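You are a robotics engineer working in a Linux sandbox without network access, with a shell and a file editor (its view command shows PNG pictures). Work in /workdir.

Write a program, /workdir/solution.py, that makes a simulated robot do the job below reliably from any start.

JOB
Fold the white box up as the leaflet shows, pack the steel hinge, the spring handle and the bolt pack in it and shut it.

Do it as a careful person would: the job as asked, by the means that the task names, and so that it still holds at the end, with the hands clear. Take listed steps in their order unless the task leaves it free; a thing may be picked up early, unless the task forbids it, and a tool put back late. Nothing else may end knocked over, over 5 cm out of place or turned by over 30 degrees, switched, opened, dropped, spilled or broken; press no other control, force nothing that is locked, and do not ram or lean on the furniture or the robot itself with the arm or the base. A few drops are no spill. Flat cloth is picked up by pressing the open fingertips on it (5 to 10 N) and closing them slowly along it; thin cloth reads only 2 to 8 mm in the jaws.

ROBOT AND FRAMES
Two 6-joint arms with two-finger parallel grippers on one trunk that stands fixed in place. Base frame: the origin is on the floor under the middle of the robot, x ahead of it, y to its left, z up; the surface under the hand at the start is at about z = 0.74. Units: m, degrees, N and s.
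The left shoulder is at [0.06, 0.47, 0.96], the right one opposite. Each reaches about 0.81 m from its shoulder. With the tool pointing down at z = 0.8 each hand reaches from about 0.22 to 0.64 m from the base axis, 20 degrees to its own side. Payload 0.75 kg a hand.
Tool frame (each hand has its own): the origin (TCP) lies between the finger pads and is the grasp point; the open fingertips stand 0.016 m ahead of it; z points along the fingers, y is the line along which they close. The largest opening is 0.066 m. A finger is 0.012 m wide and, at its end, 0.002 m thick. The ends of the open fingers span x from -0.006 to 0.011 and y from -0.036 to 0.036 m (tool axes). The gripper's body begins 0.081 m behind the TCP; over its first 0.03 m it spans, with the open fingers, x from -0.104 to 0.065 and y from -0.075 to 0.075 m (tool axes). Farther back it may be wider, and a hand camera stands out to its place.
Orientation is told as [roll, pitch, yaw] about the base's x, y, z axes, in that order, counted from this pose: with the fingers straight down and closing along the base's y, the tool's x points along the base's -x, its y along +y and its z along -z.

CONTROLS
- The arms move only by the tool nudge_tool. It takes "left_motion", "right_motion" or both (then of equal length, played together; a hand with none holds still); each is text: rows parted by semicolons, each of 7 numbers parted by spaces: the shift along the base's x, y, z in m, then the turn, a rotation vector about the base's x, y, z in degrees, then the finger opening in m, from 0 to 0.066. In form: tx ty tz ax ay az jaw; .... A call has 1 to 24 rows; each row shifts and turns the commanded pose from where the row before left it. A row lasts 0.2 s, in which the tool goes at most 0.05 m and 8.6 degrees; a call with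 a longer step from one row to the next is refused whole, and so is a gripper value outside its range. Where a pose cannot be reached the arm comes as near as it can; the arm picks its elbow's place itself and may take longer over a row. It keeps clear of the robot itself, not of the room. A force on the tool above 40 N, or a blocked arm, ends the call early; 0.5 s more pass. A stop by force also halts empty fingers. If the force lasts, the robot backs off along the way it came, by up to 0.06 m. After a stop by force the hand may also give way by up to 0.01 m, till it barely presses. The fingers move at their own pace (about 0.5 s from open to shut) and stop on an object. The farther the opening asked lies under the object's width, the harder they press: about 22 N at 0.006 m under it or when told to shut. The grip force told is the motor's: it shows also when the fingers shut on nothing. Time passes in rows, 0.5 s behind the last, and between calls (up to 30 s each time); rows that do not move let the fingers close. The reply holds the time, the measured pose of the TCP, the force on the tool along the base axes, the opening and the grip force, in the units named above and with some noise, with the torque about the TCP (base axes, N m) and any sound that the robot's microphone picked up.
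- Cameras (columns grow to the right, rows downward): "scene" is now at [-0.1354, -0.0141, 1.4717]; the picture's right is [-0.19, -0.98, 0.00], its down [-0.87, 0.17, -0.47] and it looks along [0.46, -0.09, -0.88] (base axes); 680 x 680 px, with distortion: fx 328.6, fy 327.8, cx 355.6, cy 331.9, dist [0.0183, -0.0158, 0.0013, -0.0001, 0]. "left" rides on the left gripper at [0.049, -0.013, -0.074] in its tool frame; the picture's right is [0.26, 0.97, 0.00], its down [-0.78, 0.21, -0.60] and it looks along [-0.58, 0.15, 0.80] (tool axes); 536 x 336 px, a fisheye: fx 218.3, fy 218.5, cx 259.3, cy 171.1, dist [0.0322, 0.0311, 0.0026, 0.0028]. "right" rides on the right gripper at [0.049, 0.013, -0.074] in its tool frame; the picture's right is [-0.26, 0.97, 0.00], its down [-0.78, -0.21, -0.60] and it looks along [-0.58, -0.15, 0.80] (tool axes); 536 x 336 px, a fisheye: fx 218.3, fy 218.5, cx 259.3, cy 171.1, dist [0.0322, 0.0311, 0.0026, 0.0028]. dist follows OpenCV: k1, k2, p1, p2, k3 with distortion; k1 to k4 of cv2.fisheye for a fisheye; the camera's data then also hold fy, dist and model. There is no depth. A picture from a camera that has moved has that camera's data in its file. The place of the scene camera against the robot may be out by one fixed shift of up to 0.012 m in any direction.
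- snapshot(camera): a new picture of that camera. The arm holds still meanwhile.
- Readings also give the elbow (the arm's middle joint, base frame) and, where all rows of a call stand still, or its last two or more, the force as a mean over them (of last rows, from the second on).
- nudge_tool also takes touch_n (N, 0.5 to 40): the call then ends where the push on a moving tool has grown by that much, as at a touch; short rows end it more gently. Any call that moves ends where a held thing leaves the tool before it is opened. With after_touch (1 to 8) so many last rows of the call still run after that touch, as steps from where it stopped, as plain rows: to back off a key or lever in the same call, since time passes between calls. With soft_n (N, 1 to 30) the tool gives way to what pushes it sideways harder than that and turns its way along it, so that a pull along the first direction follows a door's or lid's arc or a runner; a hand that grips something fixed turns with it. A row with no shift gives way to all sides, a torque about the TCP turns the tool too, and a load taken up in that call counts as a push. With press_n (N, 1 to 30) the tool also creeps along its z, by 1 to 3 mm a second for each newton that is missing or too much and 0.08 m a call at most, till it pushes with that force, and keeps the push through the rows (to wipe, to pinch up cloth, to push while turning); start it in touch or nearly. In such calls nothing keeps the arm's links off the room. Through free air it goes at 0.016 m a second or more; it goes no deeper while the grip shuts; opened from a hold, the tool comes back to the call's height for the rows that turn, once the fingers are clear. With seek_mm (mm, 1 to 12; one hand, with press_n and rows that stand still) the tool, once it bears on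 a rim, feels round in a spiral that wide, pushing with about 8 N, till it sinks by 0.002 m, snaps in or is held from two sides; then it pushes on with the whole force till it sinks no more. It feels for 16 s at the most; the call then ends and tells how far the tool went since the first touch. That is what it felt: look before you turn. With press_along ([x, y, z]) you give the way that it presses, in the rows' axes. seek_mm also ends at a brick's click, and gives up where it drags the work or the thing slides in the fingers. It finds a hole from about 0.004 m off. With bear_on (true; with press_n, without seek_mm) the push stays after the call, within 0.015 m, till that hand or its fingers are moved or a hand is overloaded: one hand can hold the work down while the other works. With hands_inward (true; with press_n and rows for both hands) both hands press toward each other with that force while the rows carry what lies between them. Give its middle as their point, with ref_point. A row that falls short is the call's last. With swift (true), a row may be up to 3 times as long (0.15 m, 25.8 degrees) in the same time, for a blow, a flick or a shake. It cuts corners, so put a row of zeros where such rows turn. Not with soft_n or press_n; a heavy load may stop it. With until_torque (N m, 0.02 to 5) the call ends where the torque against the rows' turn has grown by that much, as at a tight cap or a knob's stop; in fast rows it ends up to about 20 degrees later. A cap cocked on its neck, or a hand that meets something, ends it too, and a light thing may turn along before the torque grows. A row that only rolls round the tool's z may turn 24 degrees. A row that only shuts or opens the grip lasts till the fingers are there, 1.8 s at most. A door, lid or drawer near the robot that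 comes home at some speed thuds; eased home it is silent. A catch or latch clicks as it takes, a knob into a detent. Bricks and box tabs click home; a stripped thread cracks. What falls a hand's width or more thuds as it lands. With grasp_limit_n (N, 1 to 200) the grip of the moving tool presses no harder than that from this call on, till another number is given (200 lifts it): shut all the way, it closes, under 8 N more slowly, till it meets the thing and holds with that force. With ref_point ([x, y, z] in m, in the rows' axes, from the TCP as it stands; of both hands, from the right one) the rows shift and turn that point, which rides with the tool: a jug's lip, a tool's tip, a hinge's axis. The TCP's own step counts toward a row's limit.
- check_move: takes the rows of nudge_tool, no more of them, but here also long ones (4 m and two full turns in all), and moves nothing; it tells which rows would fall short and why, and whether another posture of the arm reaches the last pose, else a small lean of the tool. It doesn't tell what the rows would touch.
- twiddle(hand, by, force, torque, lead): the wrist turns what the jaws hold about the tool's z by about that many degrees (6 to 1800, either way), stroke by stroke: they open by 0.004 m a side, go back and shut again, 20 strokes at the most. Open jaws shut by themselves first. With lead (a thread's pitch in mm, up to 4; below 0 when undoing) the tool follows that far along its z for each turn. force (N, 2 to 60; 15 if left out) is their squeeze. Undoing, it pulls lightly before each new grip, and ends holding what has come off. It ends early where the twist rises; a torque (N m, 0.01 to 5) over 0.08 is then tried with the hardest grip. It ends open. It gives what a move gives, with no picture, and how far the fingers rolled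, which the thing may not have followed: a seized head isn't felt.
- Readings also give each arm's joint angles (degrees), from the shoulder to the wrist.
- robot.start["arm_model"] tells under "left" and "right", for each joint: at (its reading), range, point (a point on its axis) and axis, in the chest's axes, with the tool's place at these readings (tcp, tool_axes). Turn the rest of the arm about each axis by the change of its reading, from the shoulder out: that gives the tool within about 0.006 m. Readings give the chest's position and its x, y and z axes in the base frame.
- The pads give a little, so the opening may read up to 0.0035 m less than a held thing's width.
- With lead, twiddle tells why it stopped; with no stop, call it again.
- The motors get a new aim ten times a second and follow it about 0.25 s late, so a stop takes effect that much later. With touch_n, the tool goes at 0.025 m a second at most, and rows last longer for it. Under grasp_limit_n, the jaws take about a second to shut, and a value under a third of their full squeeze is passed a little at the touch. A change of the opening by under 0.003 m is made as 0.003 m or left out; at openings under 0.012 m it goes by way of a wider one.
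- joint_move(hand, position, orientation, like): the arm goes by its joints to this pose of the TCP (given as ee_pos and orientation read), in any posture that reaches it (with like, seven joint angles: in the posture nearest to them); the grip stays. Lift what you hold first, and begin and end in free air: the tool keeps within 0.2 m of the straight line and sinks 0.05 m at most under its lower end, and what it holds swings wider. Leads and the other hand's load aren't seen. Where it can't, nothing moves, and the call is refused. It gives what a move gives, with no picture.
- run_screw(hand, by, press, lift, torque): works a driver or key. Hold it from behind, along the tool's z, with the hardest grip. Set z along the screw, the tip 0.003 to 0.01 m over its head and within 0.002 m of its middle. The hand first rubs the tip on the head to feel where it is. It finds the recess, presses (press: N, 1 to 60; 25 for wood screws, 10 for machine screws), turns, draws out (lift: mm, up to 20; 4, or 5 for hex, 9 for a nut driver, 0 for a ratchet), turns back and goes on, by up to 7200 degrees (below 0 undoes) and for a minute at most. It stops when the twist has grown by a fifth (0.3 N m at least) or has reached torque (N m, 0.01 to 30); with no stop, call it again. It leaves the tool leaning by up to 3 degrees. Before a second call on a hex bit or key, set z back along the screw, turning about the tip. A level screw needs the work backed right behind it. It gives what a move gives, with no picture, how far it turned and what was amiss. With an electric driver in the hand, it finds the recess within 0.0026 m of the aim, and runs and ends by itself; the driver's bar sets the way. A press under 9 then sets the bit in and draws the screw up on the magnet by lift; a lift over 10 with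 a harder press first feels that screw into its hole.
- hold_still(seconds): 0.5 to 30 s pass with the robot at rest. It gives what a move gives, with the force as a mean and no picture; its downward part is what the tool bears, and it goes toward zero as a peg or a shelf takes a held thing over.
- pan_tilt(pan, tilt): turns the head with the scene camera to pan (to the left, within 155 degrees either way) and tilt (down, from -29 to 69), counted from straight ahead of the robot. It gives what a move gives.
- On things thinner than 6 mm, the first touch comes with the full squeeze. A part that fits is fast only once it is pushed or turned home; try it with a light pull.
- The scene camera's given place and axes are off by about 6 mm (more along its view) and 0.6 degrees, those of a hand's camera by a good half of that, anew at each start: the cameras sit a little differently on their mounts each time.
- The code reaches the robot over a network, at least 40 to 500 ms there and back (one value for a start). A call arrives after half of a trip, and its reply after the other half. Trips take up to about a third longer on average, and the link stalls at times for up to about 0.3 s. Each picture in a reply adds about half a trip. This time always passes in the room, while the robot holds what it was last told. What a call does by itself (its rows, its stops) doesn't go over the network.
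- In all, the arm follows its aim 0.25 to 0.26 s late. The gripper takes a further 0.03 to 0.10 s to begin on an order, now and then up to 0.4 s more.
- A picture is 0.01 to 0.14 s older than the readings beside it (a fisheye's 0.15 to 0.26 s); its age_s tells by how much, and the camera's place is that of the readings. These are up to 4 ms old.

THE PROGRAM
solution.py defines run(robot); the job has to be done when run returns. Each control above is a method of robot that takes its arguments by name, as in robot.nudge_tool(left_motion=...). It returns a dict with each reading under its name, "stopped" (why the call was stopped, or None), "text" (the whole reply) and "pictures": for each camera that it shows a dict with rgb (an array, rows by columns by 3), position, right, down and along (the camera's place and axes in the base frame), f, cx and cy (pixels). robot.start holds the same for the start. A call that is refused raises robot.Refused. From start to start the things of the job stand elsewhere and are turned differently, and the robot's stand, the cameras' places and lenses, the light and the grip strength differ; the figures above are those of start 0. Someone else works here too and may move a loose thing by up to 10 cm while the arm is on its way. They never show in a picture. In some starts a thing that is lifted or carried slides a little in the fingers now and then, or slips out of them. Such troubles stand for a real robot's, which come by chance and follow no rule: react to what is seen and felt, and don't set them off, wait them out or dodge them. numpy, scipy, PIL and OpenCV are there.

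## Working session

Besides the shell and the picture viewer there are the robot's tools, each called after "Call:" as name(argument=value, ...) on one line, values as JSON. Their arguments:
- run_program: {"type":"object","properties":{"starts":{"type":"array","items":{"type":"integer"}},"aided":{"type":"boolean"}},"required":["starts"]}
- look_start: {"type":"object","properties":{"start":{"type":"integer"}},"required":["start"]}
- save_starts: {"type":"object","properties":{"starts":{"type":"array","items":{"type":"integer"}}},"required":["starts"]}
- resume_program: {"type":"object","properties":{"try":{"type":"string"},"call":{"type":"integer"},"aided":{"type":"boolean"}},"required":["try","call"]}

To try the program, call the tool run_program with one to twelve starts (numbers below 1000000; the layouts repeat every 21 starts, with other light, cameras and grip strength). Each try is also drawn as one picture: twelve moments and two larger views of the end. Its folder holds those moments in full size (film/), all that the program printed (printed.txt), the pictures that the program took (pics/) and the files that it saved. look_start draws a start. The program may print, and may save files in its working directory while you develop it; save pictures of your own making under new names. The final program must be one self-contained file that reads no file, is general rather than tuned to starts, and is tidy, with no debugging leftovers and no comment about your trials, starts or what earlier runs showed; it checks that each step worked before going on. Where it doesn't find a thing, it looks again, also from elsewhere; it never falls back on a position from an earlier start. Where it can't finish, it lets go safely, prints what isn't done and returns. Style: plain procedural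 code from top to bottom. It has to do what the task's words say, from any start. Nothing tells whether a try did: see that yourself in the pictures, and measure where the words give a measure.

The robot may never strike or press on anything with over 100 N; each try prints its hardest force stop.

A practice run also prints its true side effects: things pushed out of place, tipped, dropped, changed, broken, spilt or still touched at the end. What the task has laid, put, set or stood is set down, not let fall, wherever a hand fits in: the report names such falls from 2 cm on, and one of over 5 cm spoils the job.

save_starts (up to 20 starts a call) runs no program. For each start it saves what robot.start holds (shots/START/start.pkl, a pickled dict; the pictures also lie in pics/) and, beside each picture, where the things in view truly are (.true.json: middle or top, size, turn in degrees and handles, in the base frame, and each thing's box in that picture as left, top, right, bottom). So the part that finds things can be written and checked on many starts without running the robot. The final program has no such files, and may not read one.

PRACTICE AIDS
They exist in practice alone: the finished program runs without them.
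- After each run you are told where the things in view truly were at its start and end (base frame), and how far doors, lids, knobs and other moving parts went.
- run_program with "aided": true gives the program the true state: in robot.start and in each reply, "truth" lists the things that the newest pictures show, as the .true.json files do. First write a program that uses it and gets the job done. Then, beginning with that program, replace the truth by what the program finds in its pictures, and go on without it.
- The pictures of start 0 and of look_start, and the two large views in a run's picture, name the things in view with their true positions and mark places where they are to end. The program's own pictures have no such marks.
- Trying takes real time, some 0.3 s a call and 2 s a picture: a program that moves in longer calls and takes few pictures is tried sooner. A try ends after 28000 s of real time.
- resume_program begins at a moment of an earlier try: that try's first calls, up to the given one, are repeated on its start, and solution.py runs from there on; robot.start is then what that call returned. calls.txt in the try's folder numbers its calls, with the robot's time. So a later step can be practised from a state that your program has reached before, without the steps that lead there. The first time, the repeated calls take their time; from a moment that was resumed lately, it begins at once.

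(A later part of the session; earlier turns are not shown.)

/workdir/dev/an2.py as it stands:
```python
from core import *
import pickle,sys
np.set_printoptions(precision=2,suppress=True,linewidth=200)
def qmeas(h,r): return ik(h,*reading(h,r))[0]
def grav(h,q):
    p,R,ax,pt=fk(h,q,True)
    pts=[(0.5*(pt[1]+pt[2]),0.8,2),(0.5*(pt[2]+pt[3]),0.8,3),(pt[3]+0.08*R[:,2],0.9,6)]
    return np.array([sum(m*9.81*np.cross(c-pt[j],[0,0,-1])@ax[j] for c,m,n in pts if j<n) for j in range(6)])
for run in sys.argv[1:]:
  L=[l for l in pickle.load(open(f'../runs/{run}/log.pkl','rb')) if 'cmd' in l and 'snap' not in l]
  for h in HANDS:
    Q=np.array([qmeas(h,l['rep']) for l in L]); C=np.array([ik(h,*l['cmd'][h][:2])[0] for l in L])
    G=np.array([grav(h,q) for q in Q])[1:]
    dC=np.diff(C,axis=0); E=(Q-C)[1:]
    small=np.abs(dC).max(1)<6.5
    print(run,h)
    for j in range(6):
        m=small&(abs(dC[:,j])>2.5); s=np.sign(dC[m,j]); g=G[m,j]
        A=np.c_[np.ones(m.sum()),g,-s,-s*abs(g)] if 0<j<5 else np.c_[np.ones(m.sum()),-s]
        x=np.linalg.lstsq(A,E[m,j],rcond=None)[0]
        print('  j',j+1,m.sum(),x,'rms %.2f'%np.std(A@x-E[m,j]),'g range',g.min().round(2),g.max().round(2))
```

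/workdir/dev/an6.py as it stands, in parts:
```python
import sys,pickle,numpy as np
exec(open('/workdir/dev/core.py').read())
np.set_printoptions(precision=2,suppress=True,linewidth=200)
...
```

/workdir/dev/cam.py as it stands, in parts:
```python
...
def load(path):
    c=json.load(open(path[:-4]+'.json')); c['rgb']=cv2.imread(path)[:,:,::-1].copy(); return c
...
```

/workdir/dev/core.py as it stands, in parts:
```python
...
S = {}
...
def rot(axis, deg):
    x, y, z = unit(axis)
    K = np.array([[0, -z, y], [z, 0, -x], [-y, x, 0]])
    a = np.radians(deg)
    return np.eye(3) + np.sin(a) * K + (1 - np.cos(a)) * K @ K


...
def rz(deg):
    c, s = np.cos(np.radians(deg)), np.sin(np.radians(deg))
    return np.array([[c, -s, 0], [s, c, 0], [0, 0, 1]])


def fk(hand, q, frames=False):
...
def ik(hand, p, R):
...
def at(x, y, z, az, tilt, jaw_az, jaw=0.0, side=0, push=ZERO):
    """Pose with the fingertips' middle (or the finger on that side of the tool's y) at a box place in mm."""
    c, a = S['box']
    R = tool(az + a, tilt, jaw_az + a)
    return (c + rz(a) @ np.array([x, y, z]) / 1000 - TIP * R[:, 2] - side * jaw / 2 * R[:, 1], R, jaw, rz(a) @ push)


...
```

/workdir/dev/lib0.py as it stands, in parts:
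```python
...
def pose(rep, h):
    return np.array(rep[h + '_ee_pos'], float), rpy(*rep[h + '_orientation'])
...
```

Call:
resume_program(try="018_start5", call=69, aided=true)

```text
start 5: the program ran to its end; ended at 409 s after 26 calls; force stops 0; side effects: kit box is still touched; picture: runs/021_start5/film.png
truly, at the start (base frame, m): white box middle [0.398, -0.147, 0.742], turned 136.0 degrees; steel hinge middle [0.549, 0.127, 0.749], turned -122.0 degrees; white box inside top [0.397, -0.148, 0.743], turned 136.0 degrees; spring handle middle [0.584, 0.012, 0.752], turned -151.0 degrees; bolt pack middle [0.63, -0.174, 0.75], turned -111.0 degrees; white box left back ear middle [0.404, -0.303, 0.741], turned to 0.0 degrees (shut 90.0, open 0.0); white box left side middle [0.479, -0.226, 0.742], turned to 0.0 degrees (shut 90.0, open 0.0); white box back wall middle [0.322, -0.225, 0.741], turned to 0.0 degrees (shut 90.0, open 0.0); white box left lid wing middle [0.322, -0.372, 0.741], turned to 0.0 degrees (shut 90.0, open 0.0); leaflet middle [0.504, -0.495, 0.873], turned -136.0 degrees; white box lid middle [0.251, -0.298, 0.741], turned to 0.0 degrees (shut 90.0, open 0.0); white box right front ear middle [0.392, 0.009, 0.742], turned to -0.0 degrees (shut 90.0, open 0.0); white box right side middle [0.317, -0.068, 0.742], turned to -0.0 degrees (shut 90.0, open 0.0); white box left front ear middle [0.554, -0.149, 0.742], turned to -0.0 degrees (shut 90.0, open 0.0); white box right back ear middle [0.242, -0.145, 0.741], turned to 0.0 degrees (shut 90.0, open 0.0); white box front wall middle [0.474, -0.07, 0.742], turned to -0.0 degrees (shut 90.0, open 0.0)
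truly, at the end (base frame, m): white box middle [0.395, -0.042, 0.741], turned 140.0 degrees; steel hinge middle [0.553, 0.132, 0.749], turned -132.0 degrees; white box inside top [0.394, -0.043, 0.743], turned 140.0 degrees; spring handle middle [0.614, 0.061, 0.752], turned 154.0 degrees; bolt pack middle [0.63, -0.174, 0.75], turned -111.0 degrees; white box left side middle [0.482, -0.115, 0.742], turned to 0.1 degrees (shut 90.0, open 0.0); white box left back ear middle [0.412, -0.197, 0.742], turned to 0.6 degrees (shut 90.0, open 0.0); white box back wall middle [0.325, -0.124, 0.741], turned to 0.0 degrees (shut 90.0, open 0.0); white box right side middle [0.321, 0.022, 0.765], turned to 63.7 degrees (shut 90.0, open 0.0); white box front wall middle [0.466, 0.041, 0.742], turned to -0.0 degrees (shut 90.0, open 0.0); white box wall top middle [0.485, 0.063, 0.742], turned to 0.3 degrees (shut 90.0, open 0.0); white box left front ear middle [0.551, -0.033, 0.742], turned to 0.2 degrees (shut 90.0, open 0.0); white box right back ear middle [0.251, -0.059, 0.765], turned to -0.7 degrees (shut 90.0, open 0.0); white box inner wall middle [0.504, 0.086, 0.742], turned to 0.2 degrees (shut 90.0, open 0.0); white box left lid wing middle [0.334, -0.271, 0.742], turned to 0.2 degrees (shut 90.0, open 0.0); white box lid middle [0.258, -0.202, 0.741], turned to -0.0 degrees (shut 90.0, open 0.0)
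truly, parts that move: white box left back ear turns from 90 (shut) to 0 (open) degrees: 0 at the start, 0 to 0.6 on the way, 0.6 at the end; white box left side turns from 90 (shut) to 0 (open) degrees: 0 at the start, 0 to 0.4 on the way, 0.1 at the end; white box back wall turns from 90 (shut) to 0 (open) degrees: 0 at the start, -0.5 to 0.1 on the way, 0 at the end; white box left lid wing turns from 90 (shut) to 0 (open) degrees: 0 at the start, 0 to 0.2 on the way, 0.2 at the end; white box lid turns from 90 (shut) to 0 (open) degrees: 0 at the start, 0 to 0.1 on the way, -0 at the end; white box right front ear turns from 90 (shut) to 0 (open) degrees: -0 at the start, -0.7 to -0 on the way, -0.7 at the end; white box right side turns from 90 (shut) to 0 (open) degrees: -0 at the start, -0 to 133.4 on the way, 63.7 at the end; white box left front ear turns from 90 (shut) to 0 (open) degrees: -0 at the start, -0 to 0.2 on the way, 0.2 at the end
top     box 417 -64 a47 |RS133
rest    box 417 -64 a47 |RS78
pinch   box 422 -70 a47 |RS77 | l -47,94,23 e -2,-5,2 F 0,3,2
d10     box 422 -66 a47 |RS68 | l -48,97,21 e -1,-3,2 F -3,-7,-4
[0.505, -0.143, 0.742] 0 0.0018
d20     box 422 -66 a47 |RS58 | l -47,100,20 e 0,-2,2 F -2,-5,-3
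[0.505, -0.143, 0.742] 0 0.0018
d30     box 424 -66 a48 |RS48 | l -45,104,18 e 1,-4,2 F -1,-3,0
[0.508, -0.142, 0.743] 0 0.0018
   !! ["left hand out of reach, approached as far as the arm can: row 1 (row 1: the arm would meet the robot's body; short by 0.012 m and 4.0 degrees)"]
d40     box 424 -66 a47 |RS48 | l -48,103,18 e 0,0,0 F -0,-3,-0
[0.507, -0.143, 0.743] 0 0.0018
under   box 421 -66 a47 |RS48 | r -37,-139,-2 e -6,-30,-4 F 9,-13,-3
open    box 395 -41 a50 |RS62
over    box 395 -41 a50 |RS64
hold    box 395 -42 a50 |RS64 | l -35,-22,7 e -3,-2,4 F 1,5,11 | r -38,-140,-0 e 0,2,-2 F 3,-2,-3
top     box 395 -42 a50 |RS64 | l -35,-22,7 e -3,-2,4 F 4,8,12 | r -43,-123,29 e -5,-34,-3 F -1,-10,4
rest    box 395 -42 a50 |RS64
```

```bash
cd /workdir
python3 - <<'EOF'
import json
t=json.load(open('/workdir/shots/5/pics/000_scene.true.json'))
t=t if isinstance(t,list) else t['things']
for x in t:
    if x['name'] in('steel hinge','spring handle','bolt pack','white box','leaflet','white box left side','white box inside') or 'goal' in x['name']: print(x)
EOF
cat dev/an4.py | head -70
```

```text
{'name': 'white box', 'centre': [0.398, -0.147, 0.742], 'size': [0.173, 0.163, 0.003], 'yaw': 136.0, 'tilt': 0, 'foot_top_z': [0.74, 0.743], 'box': [341, 324, 420, 390]}
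{'name': 'steel hinge', 'centre': [0.549, 0.127, 0.749], 'size': [0.07, 0.05, 0.018], 'yaw': -122.0, 'tilt': 0, 'foot_top_z': [0.74, 0.758], 'box': [280, 317, 302, 335]}
{'name': 'white box inside', 'top': [0.397, -0.148, 0.743], 'size': [0.146, 0.126], 'yaw': 136.0}
{'name': 'spring handle', 'centre': [0.584, 0.012, 0.752], 'size': [0.1, 0.024, 0.024], 'yaw': -151.0, 'tilt': 0, 'foot_top_z': [0.74, 0.764], 'box': [313, 302, 336, 324]}
{'name': 'bolt pack', 'centre': [0.63, -0.174, 0.75], 'size': [0.055, 0.04, 0.02], 'yaw': -111.0, 'tilt': 0, 'foot_top_z': [0.74, 0.76], 'box': [368, 290, 386, 304]}
{'name': 'white box left side', 'centre': [0.479, -0.226, 0.742], 'moves': 'turns', 'axis': [-0.7, -0.72, 0.0], 'pivot': [0.46, -0.207, 0.742], 'now': 0.0, 'shut_open': [90.0, 0.0], 'box': [377, 315, 427, 347]}
{'name': 'leaflet', 'centre': [0.504, -0.495, 0.873], 'size': [0.42, 0.193, 0.265], 'yaw': -136.0, 'tilt': 0, 'foot_top_z': [0.74, 1.005], 'box': [410, 220, 604, 369]}
from core import *
import pickle,sys,fit0,cam
from scipy.optimize import least_squares
np.set_printoptions(precision=2,suppress=True,linewidth=200)
exec(open('an2.py').read().split('for run')[0])
for run in ['009_start5','009_start18']:
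  L=pickle.load(open(f'../runs/{run}/log.pkl','rb')); T=L[0]['truth']
  b=np.array(T['inner wall']['centre'])-T['lid']['centre'] if 'inner wall' in T else np.array(T['front wall']['centre'])-T['lid']['centre']
  box=(*T['white box']['centre'][:2],np.degrees(np.arctan2(b[1],b[0])))
  for h in HANDS:
    D=[]
    for l in L:
        if l.get('snap')==h:
            c=l['pic']; fit0.fit(c,box,zt=0.7425); q=qmeas(h,l['rep']); p,R=fk(h,q); R0,t0=cam.camRt(c)
            D.append((c,q,grav(h,q),R0@R,R.T@(t0-p),*fit0.fit.last))
    print(run,h,'mount',D[0][4]*1000)
    def res(x,mask,sep=False):
        x=x*mask; out=[]
        for c,q,g,Rm,tm,P,tg,n in D:
            p,R=fk(h,q+x[:6]+x[12:18]*g+x[18:24]*np.tanh(g/0.05))
            Rc=Rot.from_rotvec(np.radians(x[6:9])).as_matrix()@Rm@R.T; t=p+R@(tm+x[9:12]/1000)
            out.append(((cam.proj(c,P+x[24:27]/1000,(Rc,t))-tg)*n).sum(1))
        if sep: return np.array([np.median(abs(o)) for o in out])
        return np.r_[np.concatenate(out),x/np.r_[[3]*6,[.4]*3,[2]*3,[1,.1,.3,3,3,1],[1]*6,[1]*3]*3]
    for name,idx in [('off+mount',range(12)),('+flex',range(18)),('+lash',range(24)),('+base',range(27))]:
        mask=np.zeros(27);mask[list(idx)]=1
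        r=least_squares(res,np.zeros(27),args=(mask,),loss='soft_l1',f_scale=0.5,max_nfev=25); x=r.x*mask
        print('  ',name,'med %.2f'%np.median(abs(r.fun)),'off',x[:6],'mount',x[6:12],'flex',x[13:17],'lash',x[21:23],x[24:] if name=='+base' else '')
    print('     per pic',res(x,mask,True))
```

```bash
cd /workdir; cat > dev/geo.py <<'EOF'
exec(open('/workdir/dev/core.py').read())
np.set_printoptions(precision=0,suppress=True,linewidth=200)
def spheres(h,pose):
    p,R,jaw=pose[:3]; q,far=ik(h,p,R); _,_,ax,pt=fk(h,q,True); s=1 if h=='right' else -1
    L=[(0,k*(jaw/2+d),z,r) for k in(-1,1) for d,z,r in((.001,.012,.004),(.005,-.005,.008),(.009,-.025,.012),(.014,-.045,.016),(.018,-.065,.02))]
    L+=[(0,y,-.097,.022) for y in(-.055,-.028,0,.028,.055)]+[(.049,s*.013,-.074,.017),(.03,0,-.09,.012),(-.08,0,-.11,.03),(-.05,0,-.13,.02),(0,0,-.13,.03),(0,0,-.165,.03),(0,0,-.2,.035)]
    L=np.array(L); C=p+L[:,:3]@R.T; r=L[:,3]
    t=np.linspace(.1,1,10)[:,None]
    return np.r_[C,pt[3]+(pt[2]-pt[3])*t],np.r_[r,[.035]*3,[.025]*5,.04,.04],q,far
def clear(h,pose):
    C,r,q,far=spheres(h,pose)
    d=np.c_[np.maximum(C[:,0]-.18,0),np.maximum(abs(C[:,2]-.82)-.013,0)]
    deck=(np.hypot(*d.T)-r).min()
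    n=(C[:,0]-C[:,1])*.707; s=(C[:,0]+C[:,1])*.707
    leaf=np.where((s<.36)&(C[:,2]<1.04),(.65+(C[:,2]-.74)*.4-n)*.93-r,1).min()
    return deck*1000,((C[:,2]-r)[10:].min()-.74)*1000,leaf*1000,q,far*1000
def gap(a,b):
    A,ra=spheres('left',a)[:2];B,rb=spheres('right',b)[:2]
    return (np.linalg.norm(A[:,None]-B,axis=2)-ra[:,None]-rb).min()*1000
def chk(tag,left=None,right=None):
    o='%-10s'%tag
    P={h:([v] if isinstance(v,tuple) else v) for h,v in(('left',left),('right',right)) if v is not None}
    for h,v in P.items():
        c=[clear(h,x) for x in v]; Q=np.array([x[3] for x in c])
        o+=' %s deck%4.0f tab%4.0f leaf%4.0f far%4.0f pitch%3.0f..%3.0f q4 %4.0f..%4.0f q6 %4.0f..%4.0f |'%(h[0],min(x[0] for x in c),min(x[1] for x in c),min(x[2] for x in c),max(x[4] for x in c),Q[:,4].min(),Q[:,4].max(),Q[:,3].min(),Q[:,3].max(),Q[:,5].min(),Q[:,5].max())
    if len(P)==2: o+=' gap %.0f'%min(gap(a,b) for a in P['left'] for b in P['right'])
    print(o)
def cs(th): return np.cos(np.radians(th)), np.sin(np.radians(th))
def put(s,n,a=45): S['box']=(np.array([(s+n)*.7071,(s-n)*.7071,.74]),a)
EOF
cat > dev/g1.py <<'EOF'
from geo import *
S['box']=(np.array([.363,-.111,.74]),46)
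for z in (50,20,0,-15): chk('014 z%d'%z,at(0,160,z,-90,25,-90,.06,-1))
S['box']=(np.array([.422,-.070,.74]),47)
for th in (48,43): chk('021',at(-45,86.5+20*cs(th)[0],1.5+20*cs(th)[1],-90,90-th,-90,0))
S['box']=(np.array([.417,-.064,.74]),47)
chk('019',at(18,-11,13,-90,30,0,.06),at(-71,81,44,0,25,90,0))
chk('018',at(30,-40,3,-90,30,0,.06),[at(-70,y,45,0,25,90,0) for y in (20,60,86)])
chk('020',at(0,20,3,-90,30,0,.06),at(0,-115,11,35,20,90,.06,-1))
chk('016',[at(0,86.5+42*cs(t)[0],42*cs(t)[1],-90,25+max(0,t-90)/3,-90,.06,-1) for t in (90,130,150)],at(-20,-20,3,90,15,0,.06))
EOF
cd dev; python3 g1.py
```

```text
014 z50    l deck  19 tab 120 leaf 417 far 450 pitch 32.. 32 q4  -22.. -22 q6  -46.. -46 |
014 z20    l deck   4 tab  90 leaf 406 far 448 pitch 28.. 28 q4  -25.. -25 q6  -43.. -43 |
014 z0     l deck  -5 tab  70 leaf 399 far 448 pitch 26.. 26 q4  -27.. -27 q6  -40.. -40 |
014 z-15   l deck -11 tab  55 leaf 393 far 449 pitch 24.. 24 q4  -29.. -29 q6  -38.. -38 |
021        l deck  -2 tab  42 leaf 378 far 436 pitch 17.. 17 q4  -87.. -87 q6   17..  17 |
021        l deck -13 tab  30 leaf 379 far 425 pitch 21.. 21 q4 -110..-110 q6   41..  41 |
019        l deck 157 tab  49 leaf 282 far 544 pitch 33.. 33 q4  -13.. -13 q6   23..  23 | r deck  48 tab  88 leaf 341 far 391 pitch 19.. 19 q4  -19.. -19 q6   31..  31 | gap 7
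018        l deck 173 tab  39 leaf 251 far 570 pitch 38.. 38 q4  -10.. -10 q6   18..  18 | r deck  45 tab  89 leaf 285 far 393 pitch 17.. 20 q4  -19..  -8 q6   13..  32 | gap 16
020        l deck 122 tab  39 leaf 306 far 519 pitch 28.. 28 q4  -18.. -18 q6   30..  30 | r deck 234 tab  73 leaf 157 far 492 pitch 42.. 42 q4   22..  22 q6  -28.. -28 | gap 26
016        l deck  73 tab  61 leaf 318 far 498 pitch 13.. 35 q4  -75.. -13 q6  -64..  -2 | r deck 201 tab  74 leaf 176 far 524 pitch 61.. 61 q4   17..  17 q6   75..  75 | gap -2
```

```bash
cd /workdir; cat >> dev/core.py <<'EOF'


def turned(pose, point, axis, deg, lift=0.0):
    """The pose swung about a line of the box (mm) and raised by lift (mm)."""
    c, a = S['box']
    o = c + rz(a) @ np.array(point, float) / 1000
    Q = rot(rz(a) @ np.array(axis, float), deg)
    return (o + Q @ (pose[0] - o) + [0, 0, lift / 1000], Q @ pose[1]) + pose[2:]


def cs(deg):
    return np.cos(np.radians(deg)), np.sin(np.radians(deg))
EOF
cat > dev/g1.py <<'EOF'
from geo import *
for n in (.225,.253,.28):
    put(.28,n); print('n',n)
    LP=at(20,125,-12,-90,15,0,.05)
    G=lambda th,jaw=0:turned(at(-20,-86.5,1.5+17,0,10,90,jaw),(0,-86.5,1.5),(-1,0,0),th-90)
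    chk('tilt',LP,[G(40,.066)])
    chk('pinchfold',None,[G(t) for t in range(40,136,10)]+[G(135)])
    arc=lambda th,x=30:at(x,86.5+42*cs(th)[0],42*cs(th)[1],-90,25,-90,.06,-1)
    for ja in (0,180): chk('+Y %d'%ja,[at(30,160,-12,-90,25,-90,.06,-1)]+[arc(t) for t in range(-15,136,15)],at(-30,-15,3,90,15,ja,.06))
    chk('+Y b',[at(30,160,-12,-90,25,90,.06,1)]+[at(30,86.5+42*cs(th)[0],42*cs(th)[1],-90,25,90,.06,1) for th in range(-15,136,15)],at(-30,-15,3,60,20,180,.06))
    ear=lambda sx,sy,th,az,t,ja:at(sx*(78.3+42*cs(th)[0]),sy*(91-42*cs(th)[1]),25,az,t,ja,0)
    chk('RF',[ear(1,1,t,-90,15,0) for t in range(-20,151,17)],at(-55,-10,3,0,20,90,.06))
    chk('LF',[ear(1,-1,t,-90,28,0) for t in range(-20,151,17)],at(-55,0,3,0,20,90,.06))
    chk('LB',at(50,10,3,-110,25,0,.06),[ear(-1,-1,t,0,10,90) for t in range(-20,151,17)])
    chk('RB',at(55,0,3,-130,25,-40,.06),[ear(-1,1,t,30,15,90) for t in range(-20,151,17)])
    chk('hookF',[at(170,y,z,-90,25,-90,.06,-1) for y,z in((100,-12),(70,-12))]+[at(81.5+88*cs(t)[0],70,88*cs(t)[1],-90,25,-90,.06,-1) for t in (20,50)],at(-20,-10,3,0,20,90,.06))
    chk('roll',[at(x,0,z,-110,20,0,.05,-1) for x,z in((170,20),(120,80),(83,90),(60,85),(45,60),(50,30))],at(-60,0,3,0,25,90,.06))
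EOF
cd dev; python3 g1.py
```

```text
n 0.225
tilt       l deck  21 tab  45 leaf 488 far 343 pitch 15.. 15 q4  -12.. -12 q6   24..  24 | r deck 209 tab  20 leaf 172 far 529 pitch 67.. 67 q4   57..  57 q6  -38.. -38 | gap 154
pinchfold  r deck  74 tab  20 leaf 172 far 563 pitch 48.. 78 q4  -46..  57 q6  -38..  37 |
+Y 0       l deck  -6 tab  58 leaf 416 far 400 pitch  5.. 19 q4  -95.. -12 q6  -70..  16 | r deck 127 tab  74 leaf 288 far 546 pitch 62.. 62 q4   17..  17 q6   90..  90 | gap 16
+Y 180     l deck  -6 tab  58 leaf 416 far 400 pitch  5.. 19 q4  -95.. -12 q6  -70..  16 | r deck 115 tab  60 leaf 327 far 546 pitch 62.. 62 q4   17..  17 q6  -90.. -90 | gap -2
+Y b       l deck  13 tab  58 leaf 416 far 400 pitch  5.. 19 q4  -95.. -12 q6 -164.. 152 | r deck 103 tab  54 leaf 323 far 508 pitch 45.. 45 q4   23..  23 q6  -97.. -97 | gap 3
RF         l deck  81 tab  82 leaf 432 far 410 pitch 22.. 29 q4   -4..   3 q6   -6..  11 | r deck  59 tab  54 leaf 351 far 463 pitch 29.. 29 q4  -12.. -12 q6   27..  27 | gap 16
LF         l deck 159 tab  64 leaf 339 far 519 pitch 21.. 30 q4   -7..   3 q6   -5..  12 | r deck  52 tab  54 leaf 360 far 466 pitch 30.. 30 q4  -13.. -13 q6   29..  29 | gap -21
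LB         l deck 125 tab  50 leaf 407 far 420 pitch 18.. 18 q4   25..  25 q6  -21.. -21 | r deck  74 tab  88 leaf 275 far 497 pitch 35.. 47 q4   -3..  -2 q6    8..  15 | gap 20
RB         l deck 136 tab  47 leaf 376 far 446 pitch 30.. 30 q4   35..  35 q6  -71.. -71 | r deck -11 tab  86 leaf 402 far 517 pitch 34.. 45 q4    0..   4 q6   18..  29 | gap 13
hookF      l deck 123 tab  58 leaf 527 far 389 pitch  9.. 23 q4    7..  35 q6 -135..-102 | r deck  83 tab  54 leaf 351 far 496 pitch 34.. 34 q4  -10.. -10 q6   24..  24 | gap 64
roll       l deck 157 tab  70 leaf 405 far 463 pitch 30.. 39 q4   12..  21 q6  -31..  -9 | r deck  41 tab  47 leaf 359 far 445 pitch 22.. 22 q4  -23.. -23 q6   39..  39 | gap 29
n 0.253
tilt       l deck  41 tab  45 leaf 462 far 370 pitch 19.. 19 q4   -9..  -9 q6   20..  20 | r deck 222 tab  20 leaf 146 far 536 pitch 70.. 70 q4   55..  55 q6  -39.. -39 | gap 154
pinchfold  r deck  90 tab  20 leaf 146 far 552 pitch 49.. 74 q4  -48..  55 q6  -39..  37 |
+Y 0       l deck   7 tab  58 leaf 390 far 427 pitch  6.. 22 q4  -58.. -10 q6  -73.. -21 | r deck 147 tab  74 leaf 262 far 542 pitch 62.. 62 q4   17..  17 q6   87..  87 | gap 16
+Y 180     l deck   7 tab  58 leaf 390 far 427 pitch  6.. 22 q4  -58.. -10 q6  -73.. -21 | r deck 133 tab  60 leaf 301 far 542 pitch 62.. 62 q4   17..  17 q6  -93.. -93 | gap -2
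+Y b       l deck  33 tab  58 leaf 390 far 427 pitch  6.. 22 q4  -58.. -10 q6  107.. 159 | r deck 121 tab  54 leaf 297 far 505 pitch 45.. 45 q4   23..  23 q6 -100..-100 | gap 3
RF         l deck 101 tab  82 leaf 406 far 438 pitch 26.. 33 q4   -4..   2 q6   -5..  10 | r deck  78 tab  54 leaf 325 far 455 pitch 27.. 27 q4  -11.. -11 q6   23..  23 | gap 16
LF         l deck 179 tab  64 leaf 313 far 547 pitch 25.. 36 q4   -6..   2 q6   -4..  10 | r deck  71 tab  54 leaf 334 far 458 pitch 28.. 28 q4  -11.. -11 q6   24..  24 | gap -21
LB         l deck 145 tab  50 leaf 381 far 448 pitch 22.. 22 q4   21..  21 q6  -16.. -16 | r deck  93 tab  88 leaf 249 far 494 pitch 35.. 46 q4   -2..  -1 q6    3..  11 | gap 20
RB         l deck 155 tab  47 leaf 350 far 474 pitch 33.. 33 q4   31..  31 q6  -66.. -66 | r deck  -7 tab  86 leaf 376 far 507 pitch 33.. 43 q4    2..   5 q6   14..  25 | gap 13
hookF      l deck 143 tab  58 leaf 501 far 416 pitch 12.. 26 q4    6..  24 q6 -123..-101 | r deck 103 tab  54 leaf 325 far 489 pitch 33.. 33 q4   -8..  -8 q6   20..  20 | gap 64
roll       l deck 177 tab  70 leaf 379 far 490 pitch 34.. 43 q4   11..  18 q6  -28..  -8 | r deck  61 tab  47 leaf 333 far 436 pitch 20.. 20 q4  -20.. -20 q6   34..  34 | gap 29
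n 0.28
tilt       l deck  60 tab  45 leaf 437 far 397 pitch 22.. 22 q4   -7..  -7 q6   17..  17 | r deck 222 tab  20 leaf 121 far 544 pitch 73.. 73 q4   54..  54 q6  -38.. -38 | gap 154
pinchfold  r deck 106 tab  20 leaf 121 far 544 pitch 49.. 73 q4  -49..  54 q6  -38..  37 |
+Y 0       l deck  24 tab  58 leaf 365 far 454 pitch  8.. 26 q4  -35..  -8 q6  -75.. -45 | r deck 166 tab  74 leaf 237 far 541 pitch 62.. 62 q4   17..  17 q6   85..  85 | gap 16
+Y 180     l deck  24 tab  58 leaf 365 far 454 pitch  8.. 26 q4  -35..  -8 q6  -75.. -45 | r deck 152 tab  60 leaf 276 far 541 pitch 62.. 62 q4   17..  17 q6  -95.. -95 | gap -2
+Y b       l deck  52 tab  58 leaf 365 far 454 pitch  8.. 26 q4  -35..  -8 q6  105.. 135 | r deck 139 tab  54 leaf 272 far 503 pitch 46.. 46 q4   24..  24 q6 -104..-104 | gap 3
RF         l deck 120 tab  82 leaf 381 far 465 pitch 29.. 36 q4   -3..   2 q6   -5..   9 | r deck  97 tab  54 leaf 300 far 449 pitch 26.. 26 q4   -8..  -8 q6   18..  18 | gap 16
LF         l deck 198 tab  64 leaf 287 far 574 pitch 30.. 43 q4   -5..   2 q6   -4..   9 | r deck  90 tab  54 leaf 309 far 451 pitch 27.. 27 q4   -9..  -9 q6   20..  20 | gap -21
LB         l deck 164 tab  50 leaf 356 far 475 pitch 26.. 26 q4   18..  18 q6  -13.. -13 | r deck 112 tab  88 leaf 224 far 491 pitch 35.. 46 q4   -2..   0 q6   -2..   7 | gap 20
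RB         l deck 174 tab  47 leaf 325 far 501 pitch 37.. 37 q4   28..  28 q6  -62.. -62 | r deck  -4 tab  86 leaf 351 far 499 pitch 32.. 42 q4    3..   7 q6   10..  21 | gap 13
hookF      l deck 162 tab  58 leaf 476 far 443 pitch 15.. 29 q4    5..  17 q6 -116..-100 | r deck 122 tab  54 leaf 300 far 484 pitch 31.. 31 q4   -7..  -7 q6   15..  15 | gap 64
roll       l deck 196 tab  70 leaf 354 far 516 pitch 38.. 47 q4   10..  16 q6  -25..  -7 | r deck  80 tab  47 leaf 308 far 430 pitch 18.. 18 q4  -17.. -17 q6   28..  28 | gap 29
```

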